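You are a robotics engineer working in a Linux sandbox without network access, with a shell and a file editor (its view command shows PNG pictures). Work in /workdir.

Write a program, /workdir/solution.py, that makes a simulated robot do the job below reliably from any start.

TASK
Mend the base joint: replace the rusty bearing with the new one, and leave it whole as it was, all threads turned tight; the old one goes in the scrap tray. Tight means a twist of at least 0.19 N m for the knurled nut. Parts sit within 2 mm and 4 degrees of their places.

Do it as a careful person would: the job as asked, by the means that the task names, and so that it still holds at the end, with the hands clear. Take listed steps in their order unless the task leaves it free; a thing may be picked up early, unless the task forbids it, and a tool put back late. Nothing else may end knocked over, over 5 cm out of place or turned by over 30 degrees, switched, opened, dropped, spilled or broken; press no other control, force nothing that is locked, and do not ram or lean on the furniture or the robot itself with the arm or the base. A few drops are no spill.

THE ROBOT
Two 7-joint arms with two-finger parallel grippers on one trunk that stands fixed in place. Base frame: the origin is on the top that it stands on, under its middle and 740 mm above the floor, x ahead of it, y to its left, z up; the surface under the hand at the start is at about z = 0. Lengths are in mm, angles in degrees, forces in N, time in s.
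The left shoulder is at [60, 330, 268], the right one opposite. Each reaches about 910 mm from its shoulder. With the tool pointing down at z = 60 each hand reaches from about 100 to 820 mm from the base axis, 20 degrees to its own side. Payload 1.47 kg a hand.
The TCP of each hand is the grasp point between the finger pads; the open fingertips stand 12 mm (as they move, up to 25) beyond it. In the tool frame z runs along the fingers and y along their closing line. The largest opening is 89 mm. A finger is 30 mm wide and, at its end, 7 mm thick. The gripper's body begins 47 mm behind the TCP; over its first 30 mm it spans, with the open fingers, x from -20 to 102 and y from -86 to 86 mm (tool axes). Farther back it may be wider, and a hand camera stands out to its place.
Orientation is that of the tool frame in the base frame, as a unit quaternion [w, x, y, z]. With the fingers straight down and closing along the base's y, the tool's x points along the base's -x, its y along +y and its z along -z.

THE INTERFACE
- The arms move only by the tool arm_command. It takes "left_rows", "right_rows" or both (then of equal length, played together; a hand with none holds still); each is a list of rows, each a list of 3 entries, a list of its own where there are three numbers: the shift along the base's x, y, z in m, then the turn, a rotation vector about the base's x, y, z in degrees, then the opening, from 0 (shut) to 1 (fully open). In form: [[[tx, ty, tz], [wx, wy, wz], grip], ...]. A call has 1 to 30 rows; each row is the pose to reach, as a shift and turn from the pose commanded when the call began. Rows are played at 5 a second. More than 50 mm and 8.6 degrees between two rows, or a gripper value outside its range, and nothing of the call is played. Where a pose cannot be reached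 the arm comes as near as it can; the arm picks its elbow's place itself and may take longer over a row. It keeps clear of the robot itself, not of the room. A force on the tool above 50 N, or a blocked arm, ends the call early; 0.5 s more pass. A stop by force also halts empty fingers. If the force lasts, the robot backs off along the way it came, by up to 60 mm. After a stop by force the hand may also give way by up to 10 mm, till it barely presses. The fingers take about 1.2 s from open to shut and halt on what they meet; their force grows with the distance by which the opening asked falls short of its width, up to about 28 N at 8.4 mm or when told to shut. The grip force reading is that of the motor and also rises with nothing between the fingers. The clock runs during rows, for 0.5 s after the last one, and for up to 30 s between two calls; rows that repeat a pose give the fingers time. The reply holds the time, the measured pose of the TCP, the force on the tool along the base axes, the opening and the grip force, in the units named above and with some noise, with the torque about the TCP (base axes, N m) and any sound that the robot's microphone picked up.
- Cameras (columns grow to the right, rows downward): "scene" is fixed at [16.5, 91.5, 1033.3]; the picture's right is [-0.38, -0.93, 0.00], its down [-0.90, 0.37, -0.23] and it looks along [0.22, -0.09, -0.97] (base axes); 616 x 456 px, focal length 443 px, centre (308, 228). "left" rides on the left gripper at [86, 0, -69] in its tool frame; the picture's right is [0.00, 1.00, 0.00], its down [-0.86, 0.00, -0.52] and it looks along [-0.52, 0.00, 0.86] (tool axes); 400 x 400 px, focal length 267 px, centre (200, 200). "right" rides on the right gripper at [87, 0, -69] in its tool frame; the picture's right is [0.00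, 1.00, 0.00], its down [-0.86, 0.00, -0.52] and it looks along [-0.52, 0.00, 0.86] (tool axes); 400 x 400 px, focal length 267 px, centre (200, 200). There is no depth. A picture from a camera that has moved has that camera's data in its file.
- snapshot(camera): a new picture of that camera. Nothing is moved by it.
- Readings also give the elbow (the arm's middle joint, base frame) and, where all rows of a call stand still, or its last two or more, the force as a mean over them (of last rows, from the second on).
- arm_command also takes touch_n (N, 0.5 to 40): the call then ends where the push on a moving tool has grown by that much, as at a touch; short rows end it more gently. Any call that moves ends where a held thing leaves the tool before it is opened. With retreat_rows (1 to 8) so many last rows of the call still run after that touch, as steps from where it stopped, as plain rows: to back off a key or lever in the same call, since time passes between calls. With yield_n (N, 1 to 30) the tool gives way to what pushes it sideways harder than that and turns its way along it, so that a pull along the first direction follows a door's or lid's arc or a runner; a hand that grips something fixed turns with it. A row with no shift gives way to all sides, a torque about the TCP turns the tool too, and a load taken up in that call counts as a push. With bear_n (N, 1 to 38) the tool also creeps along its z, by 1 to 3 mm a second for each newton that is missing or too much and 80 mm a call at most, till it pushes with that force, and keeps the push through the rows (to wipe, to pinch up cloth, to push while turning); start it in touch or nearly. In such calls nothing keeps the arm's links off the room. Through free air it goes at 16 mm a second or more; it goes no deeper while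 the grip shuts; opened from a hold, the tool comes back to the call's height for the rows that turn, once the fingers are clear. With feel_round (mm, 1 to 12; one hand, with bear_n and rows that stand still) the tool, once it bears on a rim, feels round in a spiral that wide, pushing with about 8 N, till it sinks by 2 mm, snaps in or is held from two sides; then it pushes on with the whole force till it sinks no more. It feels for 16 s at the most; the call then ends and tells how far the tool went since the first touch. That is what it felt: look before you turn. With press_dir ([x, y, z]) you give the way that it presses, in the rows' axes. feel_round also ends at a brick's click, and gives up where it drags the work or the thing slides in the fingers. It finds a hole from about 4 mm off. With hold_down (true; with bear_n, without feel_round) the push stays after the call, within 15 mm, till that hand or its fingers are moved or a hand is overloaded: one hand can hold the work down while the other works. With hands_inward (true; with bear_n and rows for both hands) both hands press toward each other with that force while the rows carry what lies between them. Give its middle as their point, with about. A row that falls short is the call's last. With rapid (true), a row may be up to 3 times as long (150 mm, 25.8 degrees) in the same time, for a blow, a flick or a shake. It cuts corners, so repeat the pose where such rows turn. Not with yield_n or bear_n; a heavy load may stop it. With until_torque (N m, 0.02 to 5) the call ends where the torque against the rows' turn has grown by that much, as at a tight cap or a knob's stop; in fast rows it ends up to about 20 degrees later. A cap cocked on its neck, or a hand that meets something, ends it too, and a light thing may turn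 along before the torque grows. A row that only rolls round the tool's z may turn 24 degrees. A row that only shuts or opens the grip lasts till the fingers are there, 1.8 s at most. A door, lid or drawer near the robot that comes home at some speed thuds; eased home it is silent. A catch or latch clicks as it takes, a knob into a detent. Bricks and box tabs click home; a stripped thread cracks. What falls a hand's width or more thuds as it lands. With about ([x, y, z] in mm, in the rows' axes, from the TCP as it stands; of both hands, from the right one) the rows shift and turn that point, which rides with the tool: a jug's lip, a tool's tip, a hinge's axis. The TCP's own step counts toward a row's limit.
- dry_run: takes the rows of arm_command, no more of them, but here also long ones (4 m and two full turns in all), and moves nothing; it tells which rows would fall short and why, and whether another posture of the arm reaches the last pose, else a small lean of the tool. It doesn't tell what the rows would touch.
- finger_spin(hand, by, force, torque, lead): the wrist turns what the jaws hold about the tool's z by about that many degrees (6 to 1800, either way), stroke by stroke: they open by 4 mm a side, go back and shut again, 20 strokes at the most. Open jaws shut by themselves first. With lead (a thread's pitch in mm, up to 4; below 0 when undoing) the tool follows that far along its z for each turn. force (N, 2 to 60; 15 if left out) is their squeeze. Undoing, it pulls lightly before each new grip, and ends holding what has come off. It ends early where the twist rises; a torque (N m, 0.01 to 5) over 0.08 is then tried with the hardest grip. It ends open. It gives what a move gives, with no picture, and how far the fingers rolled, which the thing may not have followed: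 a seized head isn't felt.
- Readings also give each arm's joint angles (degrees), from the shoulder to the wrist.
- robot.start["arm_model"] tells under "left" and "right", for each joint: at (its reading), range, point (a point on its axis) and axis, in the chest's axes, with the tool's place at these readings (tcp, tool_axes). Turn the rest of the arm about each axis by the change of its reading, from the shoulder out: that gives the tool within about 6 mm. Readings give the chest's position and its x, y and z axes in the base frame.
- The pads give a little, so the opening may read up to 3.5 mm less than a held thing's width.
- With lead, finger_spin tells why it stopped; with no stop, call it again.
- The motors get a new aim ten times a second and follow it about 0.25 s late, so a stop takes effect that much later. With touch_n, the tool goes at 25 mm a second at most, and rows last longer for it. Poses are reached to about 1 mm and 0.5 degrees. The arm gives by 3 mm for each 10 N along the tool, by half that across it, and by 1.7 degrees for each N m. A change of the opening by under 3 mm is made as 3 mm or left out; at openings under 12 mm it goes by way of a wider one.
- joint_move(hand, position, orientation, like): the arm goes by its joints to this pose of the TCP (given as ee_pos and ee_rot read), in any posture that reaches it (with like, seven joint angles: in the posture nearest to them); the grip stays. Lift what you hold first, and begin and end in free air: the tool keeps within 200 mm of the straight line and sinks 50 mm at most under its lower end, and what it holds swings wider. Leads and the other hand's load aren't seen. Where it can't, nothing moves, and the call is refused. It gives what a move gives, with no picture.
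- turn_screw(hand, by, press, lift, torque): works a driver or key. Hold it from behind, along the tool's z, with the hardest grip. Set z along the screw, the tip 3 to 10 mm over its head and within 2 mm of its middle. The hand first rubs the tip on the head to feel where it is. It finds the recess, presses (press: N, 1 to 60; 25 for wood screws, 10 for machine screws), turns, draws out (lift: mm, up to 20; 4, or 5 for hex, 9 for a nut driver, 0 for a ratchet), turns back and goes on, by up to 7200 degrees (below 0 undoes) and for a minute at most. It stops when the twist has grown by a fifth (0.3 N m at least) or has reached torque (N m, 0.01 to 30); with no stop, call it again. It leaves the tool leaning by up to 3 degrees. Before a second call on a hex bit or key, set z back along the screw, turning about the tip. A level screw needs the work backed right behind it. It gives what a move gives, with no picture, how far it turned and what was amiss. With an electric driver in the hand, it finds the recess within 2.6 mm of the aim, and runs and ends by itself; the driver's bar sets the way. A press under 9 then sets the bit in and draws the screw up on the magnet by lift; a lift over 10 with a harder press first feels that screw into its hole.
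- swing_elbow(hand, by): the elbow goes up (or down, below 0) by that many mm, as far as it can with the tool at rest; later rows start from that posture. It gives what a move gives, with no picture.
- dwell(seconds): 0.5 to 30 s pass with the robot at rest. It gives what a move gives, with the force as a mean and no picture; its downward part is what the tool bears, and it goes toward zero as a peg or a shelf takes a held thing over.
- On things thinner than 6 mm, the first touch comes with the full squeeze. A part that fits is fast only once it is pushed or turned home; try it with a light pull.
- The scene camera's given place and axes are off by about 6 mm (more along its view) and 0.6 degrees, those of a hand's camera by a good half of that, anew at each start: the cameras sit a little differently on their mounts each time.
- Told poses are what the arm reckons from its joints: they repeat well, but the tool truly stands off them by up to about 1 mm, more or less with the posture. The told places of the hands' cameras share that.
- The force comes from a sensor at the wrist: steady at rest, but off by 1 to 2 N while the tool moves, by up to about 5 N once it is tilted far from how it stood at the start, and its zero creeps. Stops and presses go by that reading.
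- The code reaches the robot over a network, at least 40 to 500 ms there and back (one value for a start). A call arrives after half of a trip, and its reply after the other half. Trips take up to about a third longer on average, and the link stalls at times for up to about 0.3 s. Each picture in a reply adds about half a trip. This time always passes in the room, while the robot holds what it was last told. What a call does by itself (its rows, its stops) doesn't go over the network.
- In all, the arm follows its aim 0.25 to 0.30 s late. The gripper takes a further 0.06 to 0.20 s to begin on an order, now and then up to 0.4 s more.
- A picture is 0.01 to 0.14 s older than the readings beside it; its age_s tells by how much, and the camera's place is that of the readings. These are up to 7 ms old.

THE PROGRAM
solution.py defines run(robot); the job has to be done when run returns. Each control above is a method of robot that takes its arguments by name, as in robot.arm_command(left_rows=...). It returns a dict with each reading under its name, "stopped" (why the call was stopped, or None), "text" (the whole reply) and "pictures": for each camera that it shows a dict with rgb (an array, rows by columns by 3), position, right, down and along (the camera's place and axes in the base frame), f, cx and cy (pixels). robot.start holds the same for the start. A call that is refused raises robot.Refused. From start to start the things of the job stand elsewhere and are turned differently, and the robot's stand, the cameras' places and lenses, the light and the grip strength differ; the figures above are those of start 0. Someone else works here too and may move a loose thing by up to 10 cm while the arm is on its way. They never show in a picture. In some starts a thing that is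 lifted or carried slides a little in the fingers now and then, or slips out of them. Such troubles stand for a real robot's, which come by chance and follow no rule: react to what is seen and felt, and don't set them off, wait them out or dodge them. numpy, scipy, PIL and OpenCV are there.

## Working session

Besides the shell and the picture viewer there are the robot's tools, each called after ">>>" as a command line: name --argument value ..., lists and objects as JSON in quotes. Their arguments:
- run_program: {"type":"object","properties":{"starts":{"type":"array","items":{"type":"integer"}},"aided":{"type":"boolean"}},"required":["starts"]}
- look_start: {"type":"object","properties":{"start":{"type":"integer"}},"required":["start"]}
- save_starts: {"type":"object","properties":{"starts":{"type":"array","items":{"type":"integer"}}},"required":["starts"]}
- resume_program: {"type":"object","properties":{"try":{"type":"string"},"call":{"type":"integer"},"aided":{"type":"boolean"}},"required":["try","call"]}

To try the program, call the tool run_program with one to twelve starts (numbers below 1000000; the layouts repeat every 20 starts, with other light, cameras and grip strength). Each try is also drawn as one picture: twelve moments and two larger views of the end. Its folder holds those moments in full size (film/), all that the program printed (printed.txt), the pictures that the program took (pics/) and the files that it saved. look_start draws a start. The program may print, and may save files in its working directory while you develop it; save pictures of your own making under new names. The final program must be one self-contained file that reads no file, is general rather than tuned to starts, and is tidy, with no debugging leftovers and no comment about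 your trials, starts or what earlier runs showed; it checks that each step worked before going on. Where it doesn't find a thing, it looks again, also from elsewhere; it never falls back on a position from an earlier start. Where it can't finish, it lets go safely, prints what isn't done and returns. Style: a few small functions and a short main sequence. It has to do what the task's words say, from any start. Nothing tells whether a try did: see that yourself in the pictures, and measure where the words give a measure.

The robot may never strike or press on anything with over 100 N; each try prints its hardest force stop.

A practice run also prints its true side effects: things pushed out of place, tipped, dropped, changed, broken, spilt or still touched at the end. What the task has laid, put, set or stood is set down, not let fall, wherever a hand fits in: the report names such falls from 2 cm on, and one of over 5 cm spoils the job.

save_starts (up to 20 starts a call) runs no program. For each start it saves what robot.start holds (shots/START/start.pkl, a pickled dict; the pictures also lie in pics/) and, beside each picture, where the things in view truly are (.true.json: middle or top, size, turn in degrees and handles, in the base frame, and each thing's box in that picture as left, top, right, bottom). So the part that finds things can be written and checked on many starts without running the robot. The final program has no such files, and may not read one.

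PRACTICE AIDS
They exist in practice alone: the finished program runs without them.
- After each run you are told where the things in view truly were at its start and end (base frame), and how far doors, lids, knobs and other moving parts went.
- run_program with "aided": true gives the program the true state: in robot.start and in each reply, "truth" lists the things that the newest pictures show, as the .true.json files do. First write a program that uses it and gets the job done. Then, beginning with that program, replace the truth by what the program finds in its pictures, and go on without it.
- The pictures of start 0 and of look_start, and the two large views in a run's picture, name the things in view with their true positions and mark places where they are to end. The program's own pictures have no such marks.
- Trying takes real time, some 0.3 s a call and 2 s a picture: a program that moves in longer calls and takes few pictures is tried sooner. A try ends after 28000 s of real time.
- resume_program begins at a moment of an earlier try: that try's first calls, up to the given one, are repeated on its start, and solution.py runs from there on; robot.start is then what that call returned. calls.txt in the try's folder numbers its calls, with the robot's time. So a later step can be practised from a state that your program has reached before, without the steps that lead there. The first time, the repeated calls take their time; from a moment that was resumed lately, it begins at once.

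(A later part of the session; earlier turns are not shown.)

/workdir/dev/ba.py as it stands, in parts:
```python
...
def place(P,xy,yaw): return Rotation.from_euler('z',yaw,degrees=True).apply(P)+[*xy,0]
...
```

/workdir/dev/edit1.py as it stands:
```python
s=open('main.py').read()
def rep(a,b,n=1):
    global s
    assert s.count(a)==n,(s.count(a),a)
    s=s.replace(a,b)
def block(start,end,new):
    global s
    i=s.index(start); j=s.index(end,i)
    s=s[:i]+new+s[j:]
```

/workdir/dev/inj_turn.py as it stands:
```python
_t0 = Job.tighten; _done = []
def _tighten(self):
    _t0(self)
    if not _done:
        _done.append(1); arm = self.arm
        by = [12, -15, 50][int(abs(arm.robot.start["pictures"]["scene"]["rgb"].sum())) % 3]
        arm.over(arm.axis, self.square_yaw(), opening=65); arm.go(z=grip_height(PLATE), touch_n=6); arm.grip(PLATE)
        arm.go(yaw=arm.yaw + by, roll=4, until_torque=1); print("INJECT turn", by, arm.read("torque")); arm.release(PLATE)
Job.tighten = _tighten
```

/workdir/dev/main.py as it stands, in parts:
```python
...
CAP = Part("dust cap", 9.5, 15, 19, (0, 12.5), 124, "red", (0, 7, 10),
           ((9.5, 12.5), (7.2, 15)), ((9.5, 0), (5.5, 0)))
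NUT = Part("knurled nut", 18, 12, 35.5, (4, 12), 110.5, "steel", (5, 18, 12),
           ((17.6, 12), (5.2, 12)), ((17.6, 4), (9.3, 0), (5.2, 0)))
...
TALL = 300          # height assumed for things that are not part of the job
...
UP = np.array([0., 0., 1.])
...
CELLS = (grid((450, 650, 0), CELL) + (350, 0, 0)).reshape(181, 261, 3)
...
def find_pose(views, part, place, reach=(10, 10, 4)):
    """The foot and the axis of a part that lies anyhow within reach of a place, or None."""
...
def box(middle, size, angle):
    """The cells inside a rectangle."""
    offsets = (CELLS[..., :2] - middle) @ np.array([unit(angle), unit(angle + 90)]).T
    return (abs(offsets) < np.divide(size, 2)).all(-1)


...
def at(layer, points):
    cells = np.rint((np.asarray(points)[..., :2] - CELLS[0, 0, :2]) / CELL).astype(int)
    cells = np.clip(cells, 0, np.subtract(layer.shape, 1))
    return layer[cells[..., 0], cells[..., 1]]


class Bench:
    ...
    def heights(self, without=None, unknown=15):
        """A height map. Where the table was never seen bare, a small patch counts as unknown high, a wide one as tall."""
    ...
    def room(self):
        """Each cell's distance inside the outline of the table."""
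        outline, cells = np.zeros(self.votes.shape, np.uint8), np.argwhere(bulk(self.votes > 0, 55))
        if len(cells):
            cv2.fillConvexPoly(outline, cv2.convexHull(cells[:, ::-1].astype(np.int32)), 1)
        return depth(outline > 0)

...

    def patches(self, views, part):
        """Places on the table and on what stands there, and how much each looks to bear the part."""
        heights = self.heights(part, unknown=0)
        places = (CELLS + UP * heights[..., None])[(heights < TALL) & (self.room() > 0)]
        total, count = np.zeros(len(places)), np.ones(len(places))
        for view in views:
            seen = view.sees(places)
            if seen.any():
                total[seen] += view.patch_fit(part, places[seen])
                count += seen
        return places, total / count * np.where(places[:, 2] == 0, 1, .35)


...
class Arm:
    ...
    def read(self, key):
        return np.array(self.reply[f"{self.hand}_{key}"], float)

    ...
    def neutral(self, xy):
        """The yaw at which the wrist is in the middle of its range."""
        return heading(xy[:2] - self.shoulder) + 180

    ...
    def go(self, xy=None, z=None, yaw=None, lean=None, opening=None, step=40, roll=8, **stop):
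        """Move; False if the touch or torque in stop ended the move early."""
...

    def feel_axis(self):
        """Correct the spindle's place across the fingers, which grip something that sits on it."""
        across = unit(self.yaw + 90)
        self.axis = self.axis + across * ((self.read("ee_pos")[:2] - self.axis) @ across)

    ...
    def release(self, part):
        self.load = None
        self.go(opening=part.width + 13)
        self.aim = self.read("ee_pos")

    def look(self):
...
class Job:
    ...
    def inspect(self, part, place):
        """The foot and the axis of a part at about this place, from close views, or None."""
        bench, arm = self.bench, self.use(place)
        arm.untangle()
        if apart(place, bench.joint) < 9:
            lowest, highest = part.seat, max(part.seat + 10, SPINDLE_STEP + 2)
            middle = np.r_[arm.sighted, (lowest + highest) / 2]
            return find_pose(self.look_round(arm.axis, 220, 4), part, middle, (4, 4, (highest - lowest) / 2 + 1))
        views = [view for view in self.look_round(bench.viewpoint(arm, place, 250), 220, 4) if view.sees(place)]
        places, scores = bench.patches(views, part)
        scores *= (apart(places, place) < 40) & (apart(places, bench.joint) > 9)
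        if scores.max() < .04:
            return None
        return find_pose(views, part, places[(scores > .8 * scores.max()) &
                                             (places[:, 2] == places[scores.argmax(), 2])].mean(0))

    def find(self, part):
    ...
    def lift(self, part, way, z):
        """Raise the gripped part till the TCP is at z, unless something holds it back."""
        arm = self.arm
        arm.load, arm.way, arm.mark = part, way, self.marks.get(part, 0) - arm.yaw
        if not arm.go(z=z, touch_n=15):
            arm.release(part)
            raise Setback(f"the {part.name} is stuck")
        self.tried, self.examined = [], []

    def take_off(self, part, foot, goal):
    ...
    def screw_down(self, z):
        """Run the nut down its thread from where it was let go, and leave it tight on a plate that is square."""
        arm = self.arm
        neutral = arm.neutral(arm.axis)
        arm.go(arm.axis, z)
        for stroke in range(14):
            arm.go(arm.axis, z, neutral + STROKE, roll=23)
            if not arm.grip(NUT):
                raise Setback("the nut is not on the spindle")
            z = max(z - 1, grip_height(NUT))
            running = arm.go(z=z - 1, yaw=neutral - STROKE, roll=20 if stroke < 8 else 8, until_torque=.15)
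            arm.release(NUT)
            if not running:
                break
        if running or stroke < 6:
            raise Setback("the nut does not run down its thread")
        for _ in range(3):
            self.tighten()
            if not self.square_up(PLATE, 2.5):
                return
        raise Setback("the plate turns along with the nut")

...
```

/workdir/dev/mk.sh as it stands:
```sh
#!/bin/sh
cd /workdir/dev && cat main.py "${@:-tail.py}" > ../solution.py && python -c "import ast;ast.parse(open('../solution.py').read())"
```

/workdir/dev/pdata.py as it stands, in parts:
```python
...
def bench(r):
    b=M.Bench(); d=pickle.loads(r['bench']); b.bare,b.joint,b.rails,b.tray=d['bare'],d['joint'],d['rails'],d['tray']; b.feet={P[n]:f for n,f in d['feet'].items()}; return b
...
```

```bash
cd /workdir; grep -n "INJECT\|Trying" runs/030_start{37,20,4}/out.txt | cut -c1-170; f=runs/030_start20/out.txt; n=$(grep -n "does not run down" $f | head -1 | cut -d: -f1); sed -n "$((n-50)),$((n))p" $f | cut -c1-170 | grep -v "release/"
```

```text
runs/030_start37/out.txt:337:INJECT turn 50 [-0.  -0.1 -0. ]
runs/030_start20/out.txt:340:Trying again: the nut does not run down its thread.
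runs/030_start20/out.txt:457:INJECT turn 50 [-0.1  0.1  0. ]
runs/030_start4/out.txt:257:Trying again: the left arm did not get there (stopped in row 1 (left hand): the held thing left the tool; the commanded pose is now the measur
runs/030_start4/out.txt:362:Trying again: the nut does not run down its thread.
runs/030_start4/out.txt:487:INJECT turn -15 [-0.2  0.   0. ]
   way 30 0 0 0 [ 0.   0.  30.3]
   go 553 l pick_up 6 -> True pos [161.3  81.6  85.8] d [0.2 0.6] yaw 30 lean 0 F [ 0.3  0.3 -0.3] T 0.01 open 67.3  
   look#43 pick_up:turntable plate at [161.3  81.6  85.8] [161.0, 80.0, 8.0] yaw -128.0 tilt 0
   go 558 l pick_up 5 -> True pos [160.9  80.7  30.2] d [ 0.  -0.2] yaw 30 lean 0 F [ 0.5  0.2 -0.3] T 0.01 open 67.3  
   go 560 l grip/pick_up  -> True pos [160.9  81.   30.4] d [0.  0.1] yaw 30 lean 0 F [ 0.1 -0.1 -0.4] T 0.01 open 50.2  
   go 561 l lift/pick_up 15 -> True pos [161.2  80.8  50.4] d [ 0.3 -0.1] yaw 30 lean 0 F [ 0.3  0.4 -2.1] T 0.00 open 50.2  
   look#44 fit:turntable plate at [310.4  80.6 185.1] [311.0, 80.0, 163.0] yaw -90.0 tilt 1
   go 568 l thread_on/thread/fit 4 -> True pos [309.2  80.9 140.5] d [-0.7  0.1] yaw 45 lean 0 F [ 0.3  0.4 -1.9] T 0.01 open 50.2  
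   go 571 l thread_on/thread/fit 4 -> False pos [309.7  80.9 136.6] d [-0.2  0.1] yaw 45 lean 0 F [ 0.   0.1 -2.1] T 0.01 open 50.2  
   feel -> [309.   80.4 125.2] [-0.  -0.1 -0. ] ['the left tool went since the first touch: [-1.3, 0.1, -0.3]', 'd from two sides; the commanded pose is now the measured 
   threaded turntable plate x 1.0 y 0.4 hold [ 0.1  0.  30.4] z -0.5 F [ 0.6  0.  -0.3]
   look#45 overlook/check_seat/fit:turntable plate at [308.8  80.9 184.2] [310.0, 80.0, 103.0] yaw -91.0 tilt 0
   look#46 overlook/square_up/fit:turntable plate at [309.9  80.4 185.4] [310.0, 80.0, 103.0] yaw -91.0 tilt 0
move ['knurled nut', array([310.1,  81.5]), 'fit'] t=583.1
clear_hand [] t=583.1
find ['knurled nut'] t=583.1
   found (array([294. , -88.6,   0. ]), array([0., 0., 1.]))
approach ['knurled nut', array([294. , -88.6,   0. ])] t=583.1
   way 0 0 0 0 [ 0.   0.  25.8]
   go 591 l pick_up 6 -> True pos [293.5 -88.3  79.9] d [-0.5  0.3] yaw 0 lean 0 F [ 0.4  0.3 -0.4] T 0.01 open 53.5  
   look#47 pick_up:knurled nut at [293.5 -88.3  79.9] [294.0, -90.0, 6.0] yaw 119.0 tilt 0
   go 595 l pick_up 5 -> True pos [294.6 -88.3  26.3] d [ 0.5 -0.4] yaw -0 lean 0 F [ 0.3  0.4 -0.5] T 0.01 open 53.5  
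   go 597 l grip/pick_up  -> True pos [294.4 -88.2  26.3] d [ 0.3 -0.3] yaw -0 lean 0 F [ 0.4  0.3 -0.1] T 0.01 open 36.0  
   go 598 l lift/pick_up 15 -> True pos [294.9 -87.9  45.6] d [ 0.8 -0. ] yaw -0 lean 0 F [ 0.5  0.1 -0.9] T 0.00 open 36.0  
   look#48 fit:knurled nut at [310.   80.9 185.3] [311.0, 81.0, 165.0] yaw 180.0 tilt 1
   go 604 l thread_on/thread/fit 4 -> True pos [310.6  80.7 160. ] d [ 0.2 -0.1] yaw 45 lean 0 F [ 0.4  0.3 -0.9] T 0.00 open 36.0  
   go 607 l thread_on/thread/fit 4 -> False pos [310.   80.3 154.9] d [-0.4 -0.5] yaw 45 lean 0 F [-0.3 -0.1 -0.4] T 0.00 open 36.0  
   feel -> [308.6  80.1 145.4] [ 0.1 -0.2 -0. ] ['the left tool went since the first touch: [-1.4, -0.3, -9.3]', 'd from two sides; the commanded pose is now the measured
   threaded knurled nut x 1.4 y 0.7 hold [-0.4  0.  26.3] z -1.3 F [ 0.8 -0.5 -0.4]
   go 614 l screw_down/fit  -> True pos [310.1  80.6 145.6] d [ 0.1 -0.2] yaw 44 lean 0 F [ 0.4  0.2 -0.5] T 0.01 open 48.8  
   go 615 l screw_down/fit  -> True pos [309.7  80.8 145.8] d [-0.3  0. ] yaw 120 lean 0 F [ 0.3  0.1 -0.2] T 0.01 open 48.8  
   go 617 l grip/screw_down/fit  -> True pos [310.1  80.7 145.4] d [ 0.1 -0.1] yaw 120 lean 0 F [ 1.  -0.1 -0.2] T 0.00 open 34.6  
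   go 620 l screw_down/fit  -> True pos [309.5  79.9 144.1] d [-0.5 -0.9] yaw -120 lean 0 F [-2.1 -0.9  2.7] T 0.03 open 34.6  
   go 625 l screw_down/fit  -> True pos [310.1  81.9 144.1] d [0.1 1.1] yaw 120 lean 0 F [ 0.4  0.5 -0.3] T 0.01 open 48.8  
   go 626 l grip/screw_down/fit  -> True pos [310.2  81.9 144.2] d [0.2 1.1] yaw 120 lean 0 F [-0.3  0.2 -0.1] T 0.00 open 34.6  
   go 630 l screw_down/fit  -> True pos [308.4  79.7 143.1] d [-1.6 -1.1] yaw -120 lean 0 F [-6.4 -4.3  2.8] T 0.04 open 34.6  
   go 634 l screw_down/fit  -> True pos [312.1  82.7 142.7] d [2.1 1.9] yaw 120 lean 0 F [ 0.3  0.3 -0.4] T 0.01 open 48.8  
   go 636 l grip/screw_down/fit  -> True pos [310.8  83.  142.3] d [0.8 2.2] yaw 120 lean 0 F [-2.7  1.   0.8] T -0.01 open 34.6  
   go 640 l screw_down/fit  -> True pos [307.5  79.4 141.1] d [-2.5 -1.4] yaw -120 lean 0 F [-13.5  -6.3   4.8] T 0.00 open 34.6  
   go 644 l screw_down/fit  -> True pos [315.1  84.5 141.4] d [5.1 3.7] yaw 120 lean 0 F [ 0.4  0.2 -0.4] T 0.00 open 48.8  
   go 646 l grip/screw_down/fit  -> True pos [311.5  84.9 141.7] d [1.5 4.1] yaw 120 lean 0 F [-8.8  3.7  3.8] T -0.06 open 34.6  
   go 650 l screw_down/fit  -> True pos [307.3  79.4 140.4] d [-2.7 -1.4] yaw -120 lean 0 F [-20.3  -9.8   5.8] T 0.03 open 34.6  
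   go 655 l screw_down/fit  -> True pos [317.5  85.4 140.6] d [7.5 4.6] yaw 120 lean 0 F [ 0.4  0.4 -0.5] T 0.00 open 48.8  
   go 656 l grip/screw_down/fit  -> True pos [311.9  86.8 139.8] d [1.9 6. ] yaw 120 lean 0 F [-13.    4.    4.4] T -0.08 open 35.3  
   go 659 l screw_down/fit  -> False pos [317.8  80.8 139.7] d [0.1 0. ] yaw 49 lean 0 F [-0.5  1.  -0.3] T -0.01 open 34.6  
Trying again: the nut does not run down its thread.
```

```bash
cd /workdir; f=runs/030_start1/out.txt; n=$(grep -n "Trying" $f | head -1 | cut -d: -f1); sed -n "$((n-14)),$((n+150))p" $f | grep -v "look#.*look_round\|^approach\|^find\|^search\|^clear\|^inspect" | cut -c1-220
```

```text
   go 242 l lift/take_off 15 -> True pos [347.4 122.3 185.5] d [0.7 2.1] yaw 120 lean 0 F [-0.1 -0.1 -0.3] T 0.00 open 34.7  
set_down ['knurled nut', array([470, 240,   0])] t=241.6
   way 90 0 0 0 [ 0.   0.  25.8]
   go 252 l set_down/park 4 -> False pos [470.1 240.7  26.8] d [0.1 0.7] yaw 90 lean 0 F [-0.4 -0.1  0.9] T 0.00 open 34.7  
   look#25 set_down/park:knurled nut at [470.2 241.4 129.5] [470.0, 242.0, 6.0] yaw 94.0 tilt 0
move ['turntable plate', array([346.2, 120.7]), 'park'] t=255.6
   found (array([346.2, 120.7,  95. ]), array([0., 0., 1.]))
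   go 264 l take_off 6 -> True pos [346.7 120.9 124.8] d [0.2 0.8] yaw -9 lean 0 F [ 0.1 -0.1  0.3] T 0.00 open 65.2  
   go 266 l grip/take_off  -> True pos [346.6 120.7 125.1] d [0.1 0.6] yaw -9 lean 0 F [ 0.  -0.2  0.5] T 0.00 open 50.0  
   axis feel_axis/take_off yaw 135 [0.36, 0.35] -> [346.84, 120.45] F [ 0.  -0.2  0.5]
   go 268 l lift/take_off 15 -> the left arm did not get there (stopped in row 2 (left hand): the held thing left the tool; the commanded pose is now the measured one) pos [347.  120.5 160.9] d [ 0.2 -0.3] yaw -9 lean 0 
Trying again: the left arm did not get there (stopped in row 2 (left hand): the held thing left the tool; the commanded pose is now the measured one).
   pose turntable plate near [346.2 120.7 102. ] 4 views -> (array([346.1, 120.5,  96. ]), [0.0, 0.0, 1.0]) true [346.0, 120.0, 103.0] yaw -136.0 tilt 0 3s
   found (array([346.1, 120.5,  96. ]), array([0., 0., 1.]))
   go 299 l take_off 6 -> True pos [346.6 120.8 126.5] d [-0.2  0.3] yaw -9 lean 0 F [-0.1 -0.2  0.1] T -0.01 open 64.8  
   go 301 l grip/take_off  -> True pos [346.5 120.7 126.7] d [-0.3  0.2] yaw -9 lean 0 F [-0.2 -0.2  0.3] T -0.01 open 50.0  
   axis feel_axis/take_off yaw 135 [-0.05, -0.05] -> [346.79, 120.4] F [-0.2 -0.2  0.3]
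   go 304 l lift/take_off 15 -> True pos [346.3 120.4 185.6] d [-0.5 -0.1] yaw -9 lean 0 F [ 0.1 -0.1 -1.4] T -0.01 open 50.0  
set_down ['turntable plate', array([410, 320,   0])] t=303.6
   way -45 0 0 0 [ 0.   0.  30.3]
   go 314 l set_down/park 4 -> False pos [409.7 318.6  31.5] d [-0.3 -1.4] yaw -45 lean 0 F [ 0.  -0.2 -1.3] T 0.00 open 50.0  
   look#34 set_down/park:turntable plate at [409.5 320.  130. ] [410.0, 318.0, 8.0] yaw -137.0 tilt 0
move ['toothed pulley', array([346.2, 120.7]), 'park'] t=317.6
   found (array([346.2, 120.7,  76. ]), array([0., 0., 1.]))
   go 324 l take_off 6 -> True pos [347.2 120.5 110.4] d [0.4 0.1] yaw -9 lean 0 F [ 0.  -0.3  0. ] T 0.00 open 64.4  
   go 326 l grip/take_off  -> True pos [347.1 120.4 110.8] d [ 0.3 -0. ] yaw -9 lean 0 F [ 0.  -0.2  0.3] T 0.00 open 48.1  
   axis feel_axis/take_off yaw 135 [0.15, 0.15] -> [346.95, 120.55] F [ 0.  -0.2  0.3]
   go 330 l lift/take_off 15 -> True pos [346.9 121.  184.7] d [0.1 0.6] yaw -9 lean 0 F [ 0.2 -0.2 -0.8] T -0.02 open 48.1  
set_down ['toothed pulley', array([260, -95,   0])] t=330.1
   way 15 0 0 0 [ 0.   0.  34.5]
   go 339 l set_down/park 4 -> False pos [260.5 -95.5  34.6] d [ 0.5 -0.5] yaw 15 lean 0 F [ 0.  -0.5  0.3] T 0.00 open 48.1  
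   look#35 set_down/park:toothed pulley at [260.4 -94.8 130.1] [261.0, -95.0, 12.0] yaw -140.0 tilt 0
move ['brass spacer', array([346.2, 120.7]), 'park'] t=342.4
   found (array([346.2, 120.7,  66. ]), array([0., 0., 1.]))
   go 350 l take_off 6 -> True pos [346.7 121.4  91.7] d [-0.2  0.8] yaw -9 lean 0 F [-0.1 -0.1  0.3] T -0.01 open 45.2  
   go 351 l grip/take_off  -> True pos [346.1 121.3  92.4] d [-0.8  0.7] yaw -9 lean 0 F [-0.8 -0.6  0.2] T -0.01 open 28.8  
   axis feel_axis/take_off yaw 135 [-0.05, -0.05] -> [346.89, 120.5] F [-0.8 -0.6  0.2]
   go 356 l lift/take_off 15 -> True pos [345.9 121.4 185.3] d [-1.   0.8] yaw -9 lean 0 F [ 0.   0.  -0.2] T -0.02 open 28.8  
set_down ['brass spacer', array([170,  90,   0])] t=355.8
   way 15 0 0 0 [ 0.   0.  26.2]
   go 365 l set_down/park 4 -> False pos [169.4  90.8  25.5] d [-0.6  0.8] yaw 15 lean 0 F [-0.2  0.2  1.1] T -0.01 open 28.8  
   look#36 set_down/park:brass spacer at [170.   89.7 130.5] [170.0, 90.0, 5.0] yaw -141.0 tilt 0
move ['rusty bearing', array([130., -50.]), 'scrap'] t=368.4
   found (array([346.2, 120.7,  52. ]), array([0., 0., 1.]))
   go 376 l take_off 6 -> True pos [347.  120.5  84.1] d [ 0.1 -0. ] yaw -9 lean 0 F [ 0.2 -0.4  0.2] T -0.01 open 62.8  
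   go 378 l grip/take_off  -> True pos [346.9 120.4  84.3] d [ 0.  -0.1] yaw -9 lean 0 F [ 0.  -0.4  0.5] T -0.01 open 46.8  
   axis feel_axis/take_off yaw 135 [-0.05, -0.05] -> [346.85, 120.45] F [ 0.  -0.4  0.5]
   go 383 l lift/take_off 15 -> True pos [347.  119.8 184.5] d [ 0.1 -0.7] yaw -9 lean 0 F [ 0.1 -0.3 -0.9] T -0.02 open 46.8  
   look#37 scrap:rusty bearing at [135.9 -85.2 185.4] [136.0, -85.0, 160.0] yaw -169.0 tilt 0
set_down ['rusty bearing', array([133.8, -43.8,   4. ])] t=385.5
   way 15 0 0 0 [ 0.   0.  32.5]
   go 394 l set_down/scrap 4 -> False pos [134.4 -43.6  36.2] d [0.7 0.2] yaw 15 lean 0 F [ 0.3 -0.7  0.5] T -0.03 open 46.8  
   look#38 set_down/scrap:rusty bearing at [133.9 -43.7 130.3] [134.0, -44.0, 11.0] yaw -154.0 tilt 0
move ['new bearing', array([346.2, 120.7]), 'fit'] t=397.1
   found (array([588.7, 353. ,   0. ]), array([0., 0., 1.]))
   way 45 0 0 0 [ 0.   0.  24.6]
   go 408 l pick_up 6 -> True pos [587.7 352.9  79.4] d [-1.  -0.1] yaw 45 lean 0 F [ 0.2 -0.2  0.3] T -0.02 open 65.2  
   look#39 pick_up:new bearing at [587.7 352.9  79.4] [589.0, 353.0, 7.0] yaw -49.0 tilt 0
   go 412 l pick_up 5 -> True pos [588.4 352.5  24.4] d [ 0.2 -0. ] yaw 45 lean 0 F [ 0.2 -0.3  0.3] T -0.02 open 65.2  
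   go 414 l grip/pick_up  -> True pos [588.5 352.4  24.3] d [ 0.3 -0.1] yaw 45 lean 0 F [ 0.1 -0.1  0.4] T -0.01 open 46.8  
   go 415 l lift/pick_up 15 -> True pos [588.  352.2  44.6] d [-0.2 -0.3] yaw 45 lean 0 F [ 0.1 -0.2 -0.8] T -0.02 open 46.8  
   look#40 fit:new bearing at [346.2 119.7 184.9] [347.0, 119.0, 167.0] yaw -142.0 tilt 0
   go 422 l thread_on/thread/fit 4 -> True pos [346.9 121.  135.6] d [-0.   0.6] yaw -9 lean 0 F [ 0.4 -0.3 -0.6] T -0.02 open 46.8  
   go 425 l thread_on/thread/fit 4 -> False pos [346.7 120.  132. ] d [-0.2 -0.4] yaw -9 lean 0 F [-0.5  0.3  0.1] T -0.02 open 46.8  
   feel -> [346.1 120.2  83.2] [-0.2 -0.2 -0. ] ['the left tool went since the first touch: [-0.8, 0.4, -48.1]', 'd from two sides; the commanded pose is now the measured one']
   threaded new bearing x 0.3 y 0.7 hold [-0.1 -0.  24.3] z -1.2 F [ 1.5 -0.9 -0.9]
   look#41 overlook/check_seat/fit:new bearing at [347.  120.5 185. ] [347.0, 120.0, 59.0] yaw -143.0 tilt 0
move ['brass spacer', array([346.2, 120.7]), 'fit'] t=434.6
   found (array([170. ,  89.9,   0. ]), array([0., 0., 1.]))
   way 0 0 0 0 [ 0.   0.  26.2]
   go 442 l pick_up 6 -> True pos [169.3  90.6  81.5] d [-0.7  0.7] yaw 0 lean 0 F [ 0.2 -0.2  0.3] T -0.01 open 46.8  
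   look#42 pick_up:brass spacer at [169.3  90.6  81.5] [170.0, 90.0, 5.0] yaw -141.0 tilt 0
   go 445 l pick_up 5 -> True pos [170.3  90.6  26.2] d [0.4 0.5] yaw 0 lean 0 F [ 0.2 -0.2  0.2] T -0.02 open 46.8  
   go 447 l grip/pick_up  -> True pos [170.3  90.6  26.3] d [0.4 0.5] yaw 0 lean 0 F [ 0.3 -0.5  0.4] T -0.02 open 28.1  
   go 448 l lift/pick_up 15 -> True pos [170.5  89.9  46.3] d [ 0.6 -0.2] yaw 0 lean 0 F [ 0.4 -0.3 -0.3] T -0.02 open 28.1  
   look#43 fit:brass spacer at [347.6 120.9 184.7] [348.0, 120.0, 163.0] yaw -121.0 tilt 0
   go 454 l thread_on/thread/fit 4 -> True pos [346.2 119.8 137.5] d [-0.5 -0.8] yaw -9 lean 0 F [ 0.2 -0.2 -0.1] T -0.02 open 28.1  
   go 458 l thread_on/thread/fit 4 -> True pos [346.7 120.7 126.7] d [0.  0.1] yaw -9 lean 0 F [-2.1 -1.9  0.4] T -0.03 open 28.1  
   go 460 l thread_on/thread/fit 7 -> False pos [346.4 120.7  92.4] d [-0.3  0.1] yaw -9 lean 0 F [-0.4 -0.5  1. ] T -0.02 open 28.1  
   threaded brass spacer x 0.5 y 0.1 hold [ 0.3  0.  26.3] z 0.1 F [-0.4 -0.5  1. ]
   look#44 overlook/check_seat/fit:brass spacer at [345.9 120.4 184.9] [347.0, 120.0, 71.0] yaw -121.0 tilt 0
move ['toothed pulley', array([346.2, 120.7]), 'fit'] t=463.2
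   found (array([259.9, -94.7,   0. ]), array([0., 0., 1.]))
   way 15 0 0 0 [ 0.   0.  34.5]
   go 472 l pick_up 6 -> True pos [260.2 -94.4  90.3] d [0.3 0.3] yaw 15 lean 0 F [ 0.2 -0.4  0.2] T -0.01 open 65.2  
   look#45 pick_up:toothed pulley at [260.2 -94.4  90.3] [261.0, -95.0, 12.0] yaw -140.0 tilt 0
   go 476 l pick_up 5 -> True pos [259.9 -94.9  34.2] d [ 0.2 -0.2] yaw 15 lean 0 F [ 0.3 -0.7  0.4] T -0.02 open 65.2  
   go 477 l grip/pick_up  -> True pos [259.8 -94.6  34.7] d [0.1 0.1] yaw 15 lean 0 F [ 0.4 -0.3  0.9] T -0.01 open 48.1  
   go 479 l lift/pick_up 15 -> True pos [260.  -95.   54.5] d [ 0.3 -0.3] yaw 15 lean 0 F [ 0.3 -0.4 -0.8] T -0.02 open 48.1  
   look#46 fit:toothed pulley at [346.3 120.4 184.3] [347.0, 120.0, 162.0] yaw -135.0 tilt 0
   go 485 l thread_on/thread/fit 4 -> True pos [347.1 120.4 146.2] d [ 0.2 -0. ] yaw -9 lean 0 F [ 0.4 -0.4 -0.4] T -0.01 open 48.1  
   go 488 l thread_on/thread/fit 4 -> False pos [346.5 120.5 141.7] d [-0.4  0.1] yaw -9 lean 0 F [-0.2 -0.2  0.2] T -0.01 open 48.1  
   feel -> [345.3 120.3 110.7] [ 0.1 -0.4  0. ] ['the left tool went since the first touch: [-1.1, 0.2, -0.1]', 'd from two sides; the commanded pose is now the measured one']
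   threaded toothed pulley x 1.0 y 1.2 hold [-0.   0.  34.7] z 0.0 F [1.  0.2 0.5]
   look#47 overlook/check_seat/fit:toothed pulley at [346.9 120.3 185. ] [346.0, 120.0, 88.0] yaw -135.0 tilt 0
   look#48 overlook/square_up/fit:toothed pulley at [346.9 120.4 185.1] [346.0, 120.0, 88.0] yaw -135.0 tilt 0
move ['turntable plate', array([346.2, 120.7]), 'fit'] t=501.4
   found (array([409.2, 318.7,   0. ]), array([0., 0., 1.]))
   way -45 0 0 0 [ 0.   0.  30.3]
   go 508 l pick_up 6 -> True pos [408.6 319.   84.9] d [-0.6  0.3] yaw -45 lean 0 F [ 0.2 -0.4  0.3] T -0.02 open 67.1  
   look#49 pick_up:turntable plate at [408.6 319.   84.9] [410.0, 318.0, 8.0] yaw -137.0 tilt 0
   go 512 l pick_up 5 -> True pos [409.3 318.2  30.7] d [ 0.2 -0.2] yaw -45 lean 0 F [ 0.2 -0.3  0.3] T -0.01 open 67.1  
   go 514 l grip/pick_up  -> True pos [409.7 318.3  31. ] d [ 0.6 -0.1] yaw -45 lean 0 F [ 0.4 -1.1  2.1] T -0.05 open 50.0  
   go 516 l lift/pick_up 15 -> True pos [408.5 318.4  49.9] d [-0.6 -0. ] yaw -45 lean 0 F [ 0.3 -0.3 -1.3] T -0.02 open 50.0  
   look#50 fit:turntable plate at [346.4 119.5 184.9] [346.0, 119.0, 162.0] yaw -134.0 tilt 0
   go 522 l thread_on/thread/fit 4 -> True pos [347.4 120.8 142.2] d [0.2 0.7] yaw -7 lean 0 F [ 0.4 -0.4 -1.2] T -0.01 open 50.0  
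   go 525 l thread_on/thread/fit 4 -> False pos [347.4 120.  140.1] d [ 0.2 -0.1] yaw -7 lean 0 F [ 0.1 -0.3 -1.4] T -0.02 open 50.0  
   feel -> [345.5 120.4 125.8] [ 0.  -0.3  0. ] ['the left tool went since the first touch: [-1.4, 0.1, -0.3]', 'd from two sides; the commanded pose is now the measured one']
   threaded turntable plate x 0.9 y 1.0 hold [-0.5  0.  31. ] z -0.2 F [ 0.4 -0.1  0.7]
   look#51 overlook/check_seat/fit:turntable plate at [346.9 120.8 184.8] [346.0, 120.0, 103.0] yaw -133.0 tilt 0
   look#52 overlook/square_up/fit:turntable plate at [346.9 120.8 184.8] [346.0, 120.0, 103.0] yaw -133.0 tilt 0
   go 540 l square_up/fit 6 -> True pos [346.1 120.3 125.2] d [-0.8 -0.3] yaw -9 lean 0 F [ 0.3 -0.6  0.3] T -0.01 open 65.5  
   go 542 l grip/square_up/fit  -> True pos [346.  119.9 125.4] d [-0.9 -0.7] yaw -9 lean 0 F [ 0.3 -0.5  0.6] T -0.01 open 50.0  
   go 542 l square_up/fit  -> True pos [346.  119.9 125.4] d [-0.9 -0.7] yaw -11 lean 0 F [ 0.3 -0.3  0.7] T -0.01 open 50.0  
   look#53 overlook/square_up/fit:turntable plate at [347.9 121.  184.9] [346.0, 120.0, 103.0] yaw -135.0 tilt 0
move ['knurled nut', array([346.2, 120.7]), 'fit'] t=545.4
   found (array([470., 241.,   0.]), array([0., 0., 1.]))
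   way 0 0 0 0 [ 0.   0.  25.8]
   go 552 l pick_up 6 -> True pos [469.5 241.3  81.3] d [-0.5  0.3] yaw 0 lean 0 F [ 0.  -0.5  0.4] T -0.01 open 53.6  
   look#54 pick_up:knurled nut at [469.5 241.3  81.3] [470.0, 242.0, 6.0] yaw 94.0 tilt 0
   go 556 l pick_up 5 -> True pos [469.6 242.7  25.6] d [ 0.5 -0.1] yaw -0 lean 0 F [ 0.3 -0.6  0.4] T 0.00 open 53.6  
   go 558 l grip/pick_up  -> True pos [469.7 242.5  25.9] d [ 0.6 -0.3] yaw -0 lean 0 F [ 0.3 -0.5  0.7] T -0.01 open 34.7  
   go 559 l lift/pick_up 15 -> True pos [469.1 242.6  45.4] d [-0.  -0.2] yaw -0 lean 0 F [ 0.1 -0.3 -0.4] T -0.02 open 34.7  
   look#55 fit:knurled nut at [346.5 120.5 184.6] [347.0, 120.0, 165.0] yaw 61.0 tilt 0
   go 564 l thread_on/thread/fit 4 -> True pos [347.9 119.9 160. ] d [ 0.6 -0.1] yaw -9 lean 0 F [ 0.2 -0.4 -0.1] T -0.01 open 34.7  
```

```bash
cd /workdir; f=runs/030_start1/out.txt; n=$(grep -n "^move \['dust cap'.*fit" $f | head -1 | cut -d: -f1); sed -n "$((n-8)),$((n+130))p" $f | grep -v "look#.*look_round\|^approach\|^find\|^search\|^clear\|^inspect" | cut -c1-250
```

```text
   go 946 l release/square_up/screw_down  -> True pos [347.  119.7 125.1] d [-0.  -0.5] yaw -59 lean 0 F [ 0.6 -0.8  0.4] T -0.01 open 61.6  
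   look#66 overlook/square_up/screw_down:knurled nut at [347.4 120.5 184.7] [347.0, 120.0, 117.0] yaw 125.0 tilt 0
   go 951 l tighten/_tighten/screw_down  -> True pos [347.  120.6 184.7] d [0.1 0.6] yaw 120 lean 0 F [ 0.4 -1.   0.6] T -0.02 open 61.6  
   go 954 l tighten/_tighten/screw_down 6 -> True pos [346.5 120.  136.9] d [-0.4 -0. ] yaw 120 lean 0 F [ 0.5 -0.9  0.6] T -0.01 open 61.6  
   go 955 l grip/tighten/_tighten  -> True pos [346.5 120.  136.8] d [-0.4 -0. ] yaw 120 lean 0 F [ 0.7 -1.   0.8] T -0.03 open 35.3  
   go 956 l tighten/_tighten/screw_down  -> True pos [346.5 120.2 136.6] d [-0.4  0.2] yaw 116 lean 0 F [ 0.1 -1.5  0.6] T 0.29 open 34.7  
   look#67 overlook/square_up/screw_down:knurled nut at [347.2 119.9 184.8] [347.0, 120.0, 117.0] yaw 125.0 tilt 0
   look#68 overlook/check_seat/fit:knurled nut at [347.4 119.8 184.7] [347.0, 120.0, 117.0] yaw 125.0 tilt 0
move ['dust cap', array([346.2, 120.7]), 'fit'] t=963.1
   found (array([335.3, 274.9,   0. ]), array([0., 0., 1.]))
   way 0 0 0 0 [ 0.   0.  26.5]
   go 970 l pick_up 6 -> True pos [335.1 275.3  81.6] d [-0.2  0.4] yaw 0 lean 0 F [ 0.3 -1.   0.5] T -0.01 open 37.3  
   look#69 pick_up:dust cap at [335.1 275.3  81.6] [336.0, 274.0, 8.0] yaw -131.0 tilt 0
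   go 974 l pick_up 5 -> True pos [335.3 274.1  26.7] d [ 0.3 -0.3] yaw 0 lean 0 F [ 0.6 -0.8  0.5] T -0.01 open 37.3  
   go 975 l grip/pick_up  -> True pos [335.  274.1  26.4] d [ 0.  -0.3] yaw 0 lean 0 F [ 0.5 -1.   0.5] T -0.01 open 18.7  
   go 976 l lift/pick_up 15 -> True pos [334.6 274.3  46.4] d [-0.4 -0.1] yaw 0 lean 0 F [ 0.4 -0.9  0.5] T -0.02 open 18.7  
   go 980 l over/fit  -> the left arm did not get there (stopped in row 5 (left hand): the held thing left the tool; the commanded pose is now the measured one) pos [345.7 135.5 185.4] d [ 0.1 -0.1] yaw -7 lean 0 F [ 0.5 -0.8  0.3] T -0.02 open 0.0  
Trying again: the left arm did not get there (stopped in row 5 (left hand): the held thing left the tool; the commanded pose is now the measured one).
   go 982 l clear_hand  -> True pos [345.7 135.5 185.4] d [ 0.1 -0.1] yaw -7 lean 0 F [ 0.4 -0.9  0.3] T -0.01 open 12.1  heard: thud, thud, thud, thud
   go 983 l over/look_round/search  -> True pos [345.6 136.  299.8] d [0.  0.4] yaw -7 lean 0 F [ 0.5 -0.7  0.1] T -0.01 open 12.1  heard: thud
   pose dust cap near [346.2 120.7 129. ] 4 views -> None true [-251.0, 159.0, -730.0] yaw 55.0 tilt 90 3s
   pose dust cap near [346.2 120.7 129. ] 4 views -> None true [-251.0, 159.0, -730.0] yaw 55.0 tilt 90 2s
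   pose dust cap near [346.2 120.7 129. ] 4 views -> None true [-251.0, 159.0, -730.0] yaw 55.0 tilt 90 2s
   pose dust cap near [132.5 -45.   18. ] 4 views -> None true [-251.0, 159.0, -730.0] yaw 55.0 tilt 90 4s
   swung left untangle/rest/switch [138.7 546.1] time: 1049.3 left_ee_pos: [138.0, 546.2, 600.0] left_ee_rot: [  53.   -19.8   21.2  136.8    7.8   62.  -126.8] -> [-71.8 -19.9   1.   68.3   0.3 131.6  -0.7] [138.  546.2 600. ] None
   pose dust cap near [ 77.5 -57.5   4. ] 4 views -> (array([ 83.7, -57.1,  17.6]), [-0.78, 0.4, 0.49]) true [-251.0, 159.0, -730.0] yaw 55.0 tilt 90 8s
   found (array([ 83.7, -57.1,  17.6]), array([-0.8,  0.4,  0.5]))
   swung right untangle/rest/switch [ 290. -330.] time: 1073.1 left_ee_pos: [138.2, 545.8, 599.8] left_ee_rot: [  8.  -62.3  47.5 148.1  40.8  85.5  80. ] -> [  0.2 -19.9  -0.2  68.3   0.  131.6  -0.2] [ 290.3 -330.5  600.1] None
   way 60 -20 61 0 [10.5  0.  19.5]
   go 1086 l pick_up 6 -> True pos [ 81.3 -55.4  94.1] d [0.5 0.3] yaw 60 lean -20 F [ 0.2 -0.8  0.5] T -0.04 open 37.3  
   look#98 pick_up:dust cap at [ 81.3 -55.4  94.1] [-251.0, 159.0, -730.0] yaw 55.0 tilt 90
   go 1090 l pick_up 5 -> False pos [ 83.8 -55.1  46. ] d [ 0.4 -0.7] yaw 60 lean -20 F [ 1.  -0.4  2.4] T -0.06 open 37.3  
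Trying again: the fingers missed the dust cap.
   swung left untangle/rest/switch [138.7 546.1] time: 1105.5 left_ee_pos: [138.1, 545.7, 599.9] left_ee_rot: [  43.4  -18.9   28.8  121.7    9.3   75.1 -128.6] -> [-72.2 -20.    1.   68.3   0.6 131.7  -0.6] [138.1 545.7 599.9] None
   pose dust cap near [ 127.5 -105.     4. ] 4 views -> None true [-251.0, 159.0, -730.0] yaw 55.0 tilt 90 8s
   swung right untangle/rest/switch [ 290. -330.] time: 1128.9 left_ee_pos: [138.6, 545.9, 599.8] left_ee_rot: [  5.9 -70.2  45.  151.7  41.5  91.   76.4] -> [  1.1 -19.9  -0.6  68.3  -0.3 131.6   0.3] [ 290.4 -330.5  599.6] None
   pose dust cap near [192.5 -37.5   4. ] 4 views -> None true [-251.0, 159.0, -730.0] yaw 55.0 tilt 90 7s
   swung left untangle/untangle/inspect [307.5  82.5] time: 1156.5 left_ee_pos: [308.0, 83.0, 379.2] left_ee_rot:  [-24.2 -69.8  64.5 128.3  58.6  96.   71.9] -> [ 43.3 -23.7   1.1 115.1   0.6  88.7  -0.7] [308.   83.  379.2] None
   pose dust cap near [136.4   8.6   4. ] 4 views -> (array([141.3,   5.4,  15.1]), [-0.48, 0.83, 0.27]) true [-251.0, 159.0, -730.0] yaw 55.0 tilt 90 6s
   found (array([141.3,   5.4,  15.1]), array([-0.5,  0.8,  0.3]))
   dry no [142.2   3.8  35.9] -164 45
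   dry no [138.6  10.1  36.7] -164 20
   way 16 0 74 -20 [ 9.5  0.  20. ]
   go 1183 l pick_up 6 -> True pos [136.4  13.4  90.6] d [-0.1 -0.2] yaw 16 lean 0 F [ 0.5 -0.9  0.5] T -0.01 open 36.7  
   look#115 pick_up:dust cap at [136.4  13.4  90.6] [-251.0, 159.0, -730.0] yaw 55.0 tilt 90
Trying again: the dust cap has been moved.
   pose dust cap near [135. -45.  18.] 4 views -> None true [-251.0, 159.0, -730.0] yaw 55.0 tilt 90 4s
   pose dust cap near [132.5   6.2   4. ] 4 views -> (array([141.4,   5. ,  17.7]), [-0.51, 0.81, 0.28]) true [-251.0, 159.0, -730.0] yaw 55.0 tilt 90 10s
   found (array([141.4,   5. ,  17.7]), array([-0.5,  0.8,  0.3]))
   way 18 0 74 -20 [ 9.5  0.  20. ]
   go 1236 l pick_up 6 -> True pos [136.3  13.1  93.1] d [0.  0.1] yaw 19 lean 0 F [ 0.5 -0.9  0.6] T 0.00 open 36.4  
   look#128 pick_up:dust cap at [136.3  13.1  93.1] [-251.0, 159.0, -730.0] yaw 55.0 tilt 90
Trying again: the dust cap has been moved.
```

View /workdir/runs/030_start1/film.png

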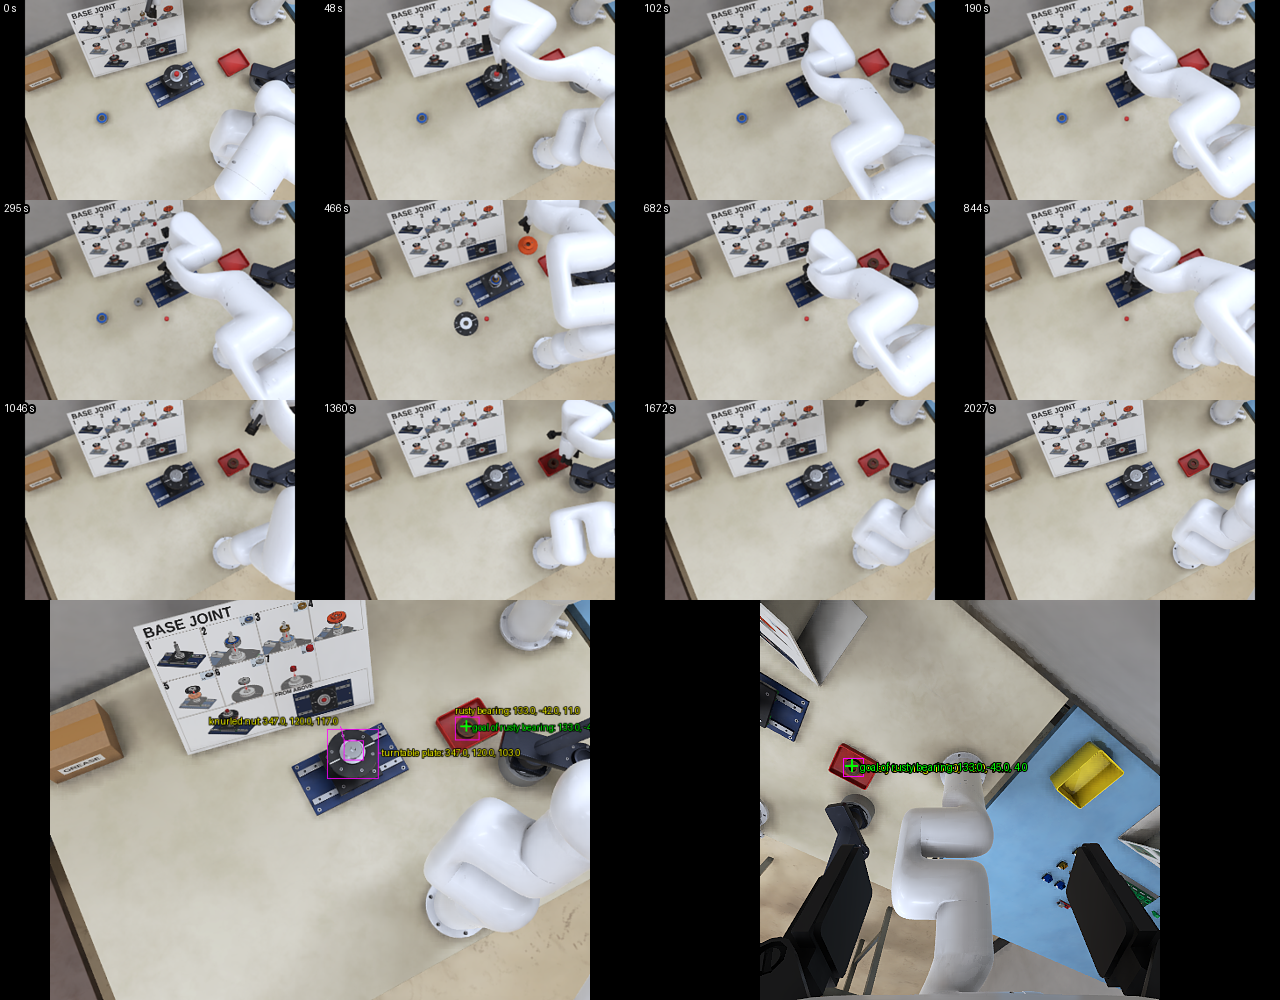

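```bash
cd /workdir/dev; cat > e.py <<'E'
exec(open('edit1.py').read())
rep('''        self.go(opening=part.width + 13)
        self.aim = self.read("ee_pos")
''','''        self.go(opening=part.width + 13)
''')
rep('''    def feel_axis(self):''','''    def relax(self):
        """Raise the empty hand a little, and make up for what a push has left between its aim and its place."""
        self.go(z=self.aim[2] + 10)
        if np.linalg.norm(self.read("ee_pos") - self.aim) > 2:
            self.aim = self.read("ee_pos")

    def feel_axis(self):''')
rep('''        arm.release(part)
        if part is NUT:
            self.screw_down(z)''','''        arm.release(part)
        arm.relax()
        if part is NUT:
            self.screw_down(z)''')
rep('''        neutral = arm.neutral(arm.axis)
        arm.go(arm.axis, z)
        for stroke''','''        neutral = arm.neutral(arm.axis)
        arm.go(arm.axis)
        for stroke''')
rep('''        places = (CELLS + UP * heights[..., None])[(heights < TALL) & (self.room() > 0)]
''','''        places = (CELLS + UP * heights[..., None])[(heights < TALL) & (self.room() > 0) & ~self.camouflage(part)]
''')
rep('''    def patches(self, views, part):''','''    def camouflage(self, part):
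        """The cells where a part cannot be told from its ground: the cap is as red as the tray."""
        middle, size, angle = self.tray
        return box(middle, size + 8, angle) & (part is CAP)

    def patches(self, views, part):''')
rep('''        return find_pose(views, part, places[(scores > .8 * scores.max()) &
                                             (places[:, 2] == places[scores.argmax(), 2])].mean(0))
''','''        best = (scores > .8 * scores.max()) & (places[:, 2] == places[scores.argmax(), 2])
        pose = find_pose(views, part, places[best].mean(0))
        return pose if pose and not at(bench.camouflage(part), pose[0] + pose[1] * part.height / 2) else None
''')
open('main.py','w').write(s)
E
python e.py; ./mk.sh inj_turn.py tail.py; grep -h -A14 "INJECT turn" ../runs/030_start{37,4}/out.txt | cut -c1-150
```

```text
INJECT turn 50 [-0.  -0.1 -0. ]
   go 680 l release/_tighten/screw_down  -> True pos [346.4 190.4 125.6] d [ 0.2 -0.1] yaw 31 lean 0 F [-0.5  0.3  0.6] T -0.01 open 61.6  
   look#48 overlook/square_up/screw_down:knurled nut at [346.1 190.7 185.4] [347.0, 191.0, 117.0] yaw -177.0 tilt 0
   go 687 l square_up/screw_down/fit 6 -> True pos [345.8 191.1 124.9] d [-0.4  0.5] yaw -19 lean 0 F [-0.2  0.1  0.4] T 0.00 open 65.7  
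   go 689 l grip/square_up/screw_down  -> True pos [345.8 190.9 125.1] d [-0.4  0.3] yaw -19 lean 0 F [-0.3  0.5  0.5] T -0.01 open 49.1  
   go 692 l square_up/screw_down/fit  -> True pos [345.9 191.1 125.1] d [-0.3  0.5] yaw -69 lean 0 F [-0.1  0.5  0.7] T 0.01 open 49.1  
   go 693 l release/square_up/screw_down  -> True pos [345.9 191.1 125. ] d [-0.3  0.5] yaw -69 lean 0 F [-0.5  0.2  0.7] T -0.01 open 61.6  
   look#49 overlook/square_up/screw_down:knurled nut at [346.3 190.3 185.1] [347.0, 191.0, 117.0] yaw -177.0 tilt 0
   go 699 l tighten/_tighten/screw_down  -> True pos [346.4 189.9 185.4] d [ 0.2 -0.6] yaw 120 lean 0 F [-0.3  0.4  0.5] T -0.02 open 61.6  
   go 702 l tighten/_tighten/screw_down 6 -> True pos [346.6 190.6 136.1] d [0.4 0.1] yaw 120 lean 0 F [-0.4  0.   0.8] T 0.00 open 61.6  
   go 704 l grip/tighten/_tighten  -> True pos [346.8 190.5 136.4] d [0.6 0. ] yaw 120 lean 0 F [0.5 0.3 0.9] T 0.00 open 36.0  
   go 704 l tighten/_tighten/screw_down  -> True pos [346.8 190.6 136.4] d [0.6 0.1] yaw 116 lean 0 F [-0.2 -0.2  1. ] T 0.34 open 36.0  
   look#50 overlook/square_up/screw_down:knurled nut at [345.5 190.4 185.5] [347.0, 191.0, 117.0] yaw -179.0 tilt 0
   look#51 overlook/check_seat/fit:knurled nut at [346.2 190.9 185.3] [347.0, 191.0, 117.0] yaw -179.0 tilt 0
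move ['dust cap', array([345.5, 190.2]), 'fit'] t=712.4
--
INJECT turn -15 [-0.2  0.   0. ]
   go 985 l release/_tighten/screw_down  -> True pos [209.8  80.3 125.2] d [-0.2  0.2] yaw 44 lean 0 F [ 0.2  1.4 -0.1] T -0.01 open 61.6  
   look#67 overlook/square_up/screw_down:knurled nut at [210.1  80.  185.9] [210.0, 80.0, 117.0] yaw 180.0 tilt 0
   go 991 l square_up/screw_down/fit 6 -> True pos [209.8  80.1 124.5] d [-0.2  0.1] yaw 59 lean 0 F [ 0.1  1.2 -0.1] T 0.00 open 65.6  
   go 993 l grip/square_up/screw_down  -> True pos [210.   80.1 124.8] d [-0.   0.1] yaw 59 lean 0 F [-0.5  1.6  0.3] T 0.00 open 48.4  
   go 995 l square_up/screw_down/fit  -> True pos [210.   80.  124.8] d [-0. -0.] yaw 74 lean 0 F [0.1 1.1 0.1] T 0.00 open 48.4  
   go 996 l release/square_up/screw_down  -> True pos [210.   80.  124.8] d [-0. -0.] yaw 74 lean 0 F [0.3 1.2 0.1] T 0.00 open 62.0  
   look#68 overlook/square_up/screw_down:knurled nut at [209.9  79.8 185.3] [210.0, 80.0, 117.0] yaw 180.0 tilt 0
   go 1000 l tighten/_tighten/screw_down  -> True pos [209.8  80.  185.1] d [-0.2 -0.1] yaw 120 lean 0 F [0.  1.2 0.2] T -0.01 open 62.0  
   go 1003 l tighten/_tighten/screw_down 6 -> True pos [209.6  79.9 136. ] d [-0.4 -0.2] yaw 120 lean 0 F [0.2 1.2 0. ] T -0.01 open 62.0  
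   go 1005 l grip/tighten/_tighten  -> True pos [209.7  79.9 136.2] d [-0.3 -0.2] yaw 120 lean 0 F [0.9 1.  0.2] T -0.01 open 36.0  
   go 1006 l tighten/_tighten/screw_down  -> True pos [209.8  79.9 136.1] d [-0.2 -0.2] yaw 116 lean 0 F [-0.3  0.6  0.1] T 0.35 open 36.0  
   look#69 overlook/square_up/screw_down:knurled nut at [210.1  80.6 185. ] [210.0, 80.0, 117.0] yaw 176.0 tilt 0
   look#70 overlook/check_seat/fit:knurled nut at [210.2  80.6 185. ] [210.0, 80.0, 117.0] yaw 176.0 tilt 0
move ['dust cap', array([209.1,  80.5]), 'fit'] t=1012.3
```

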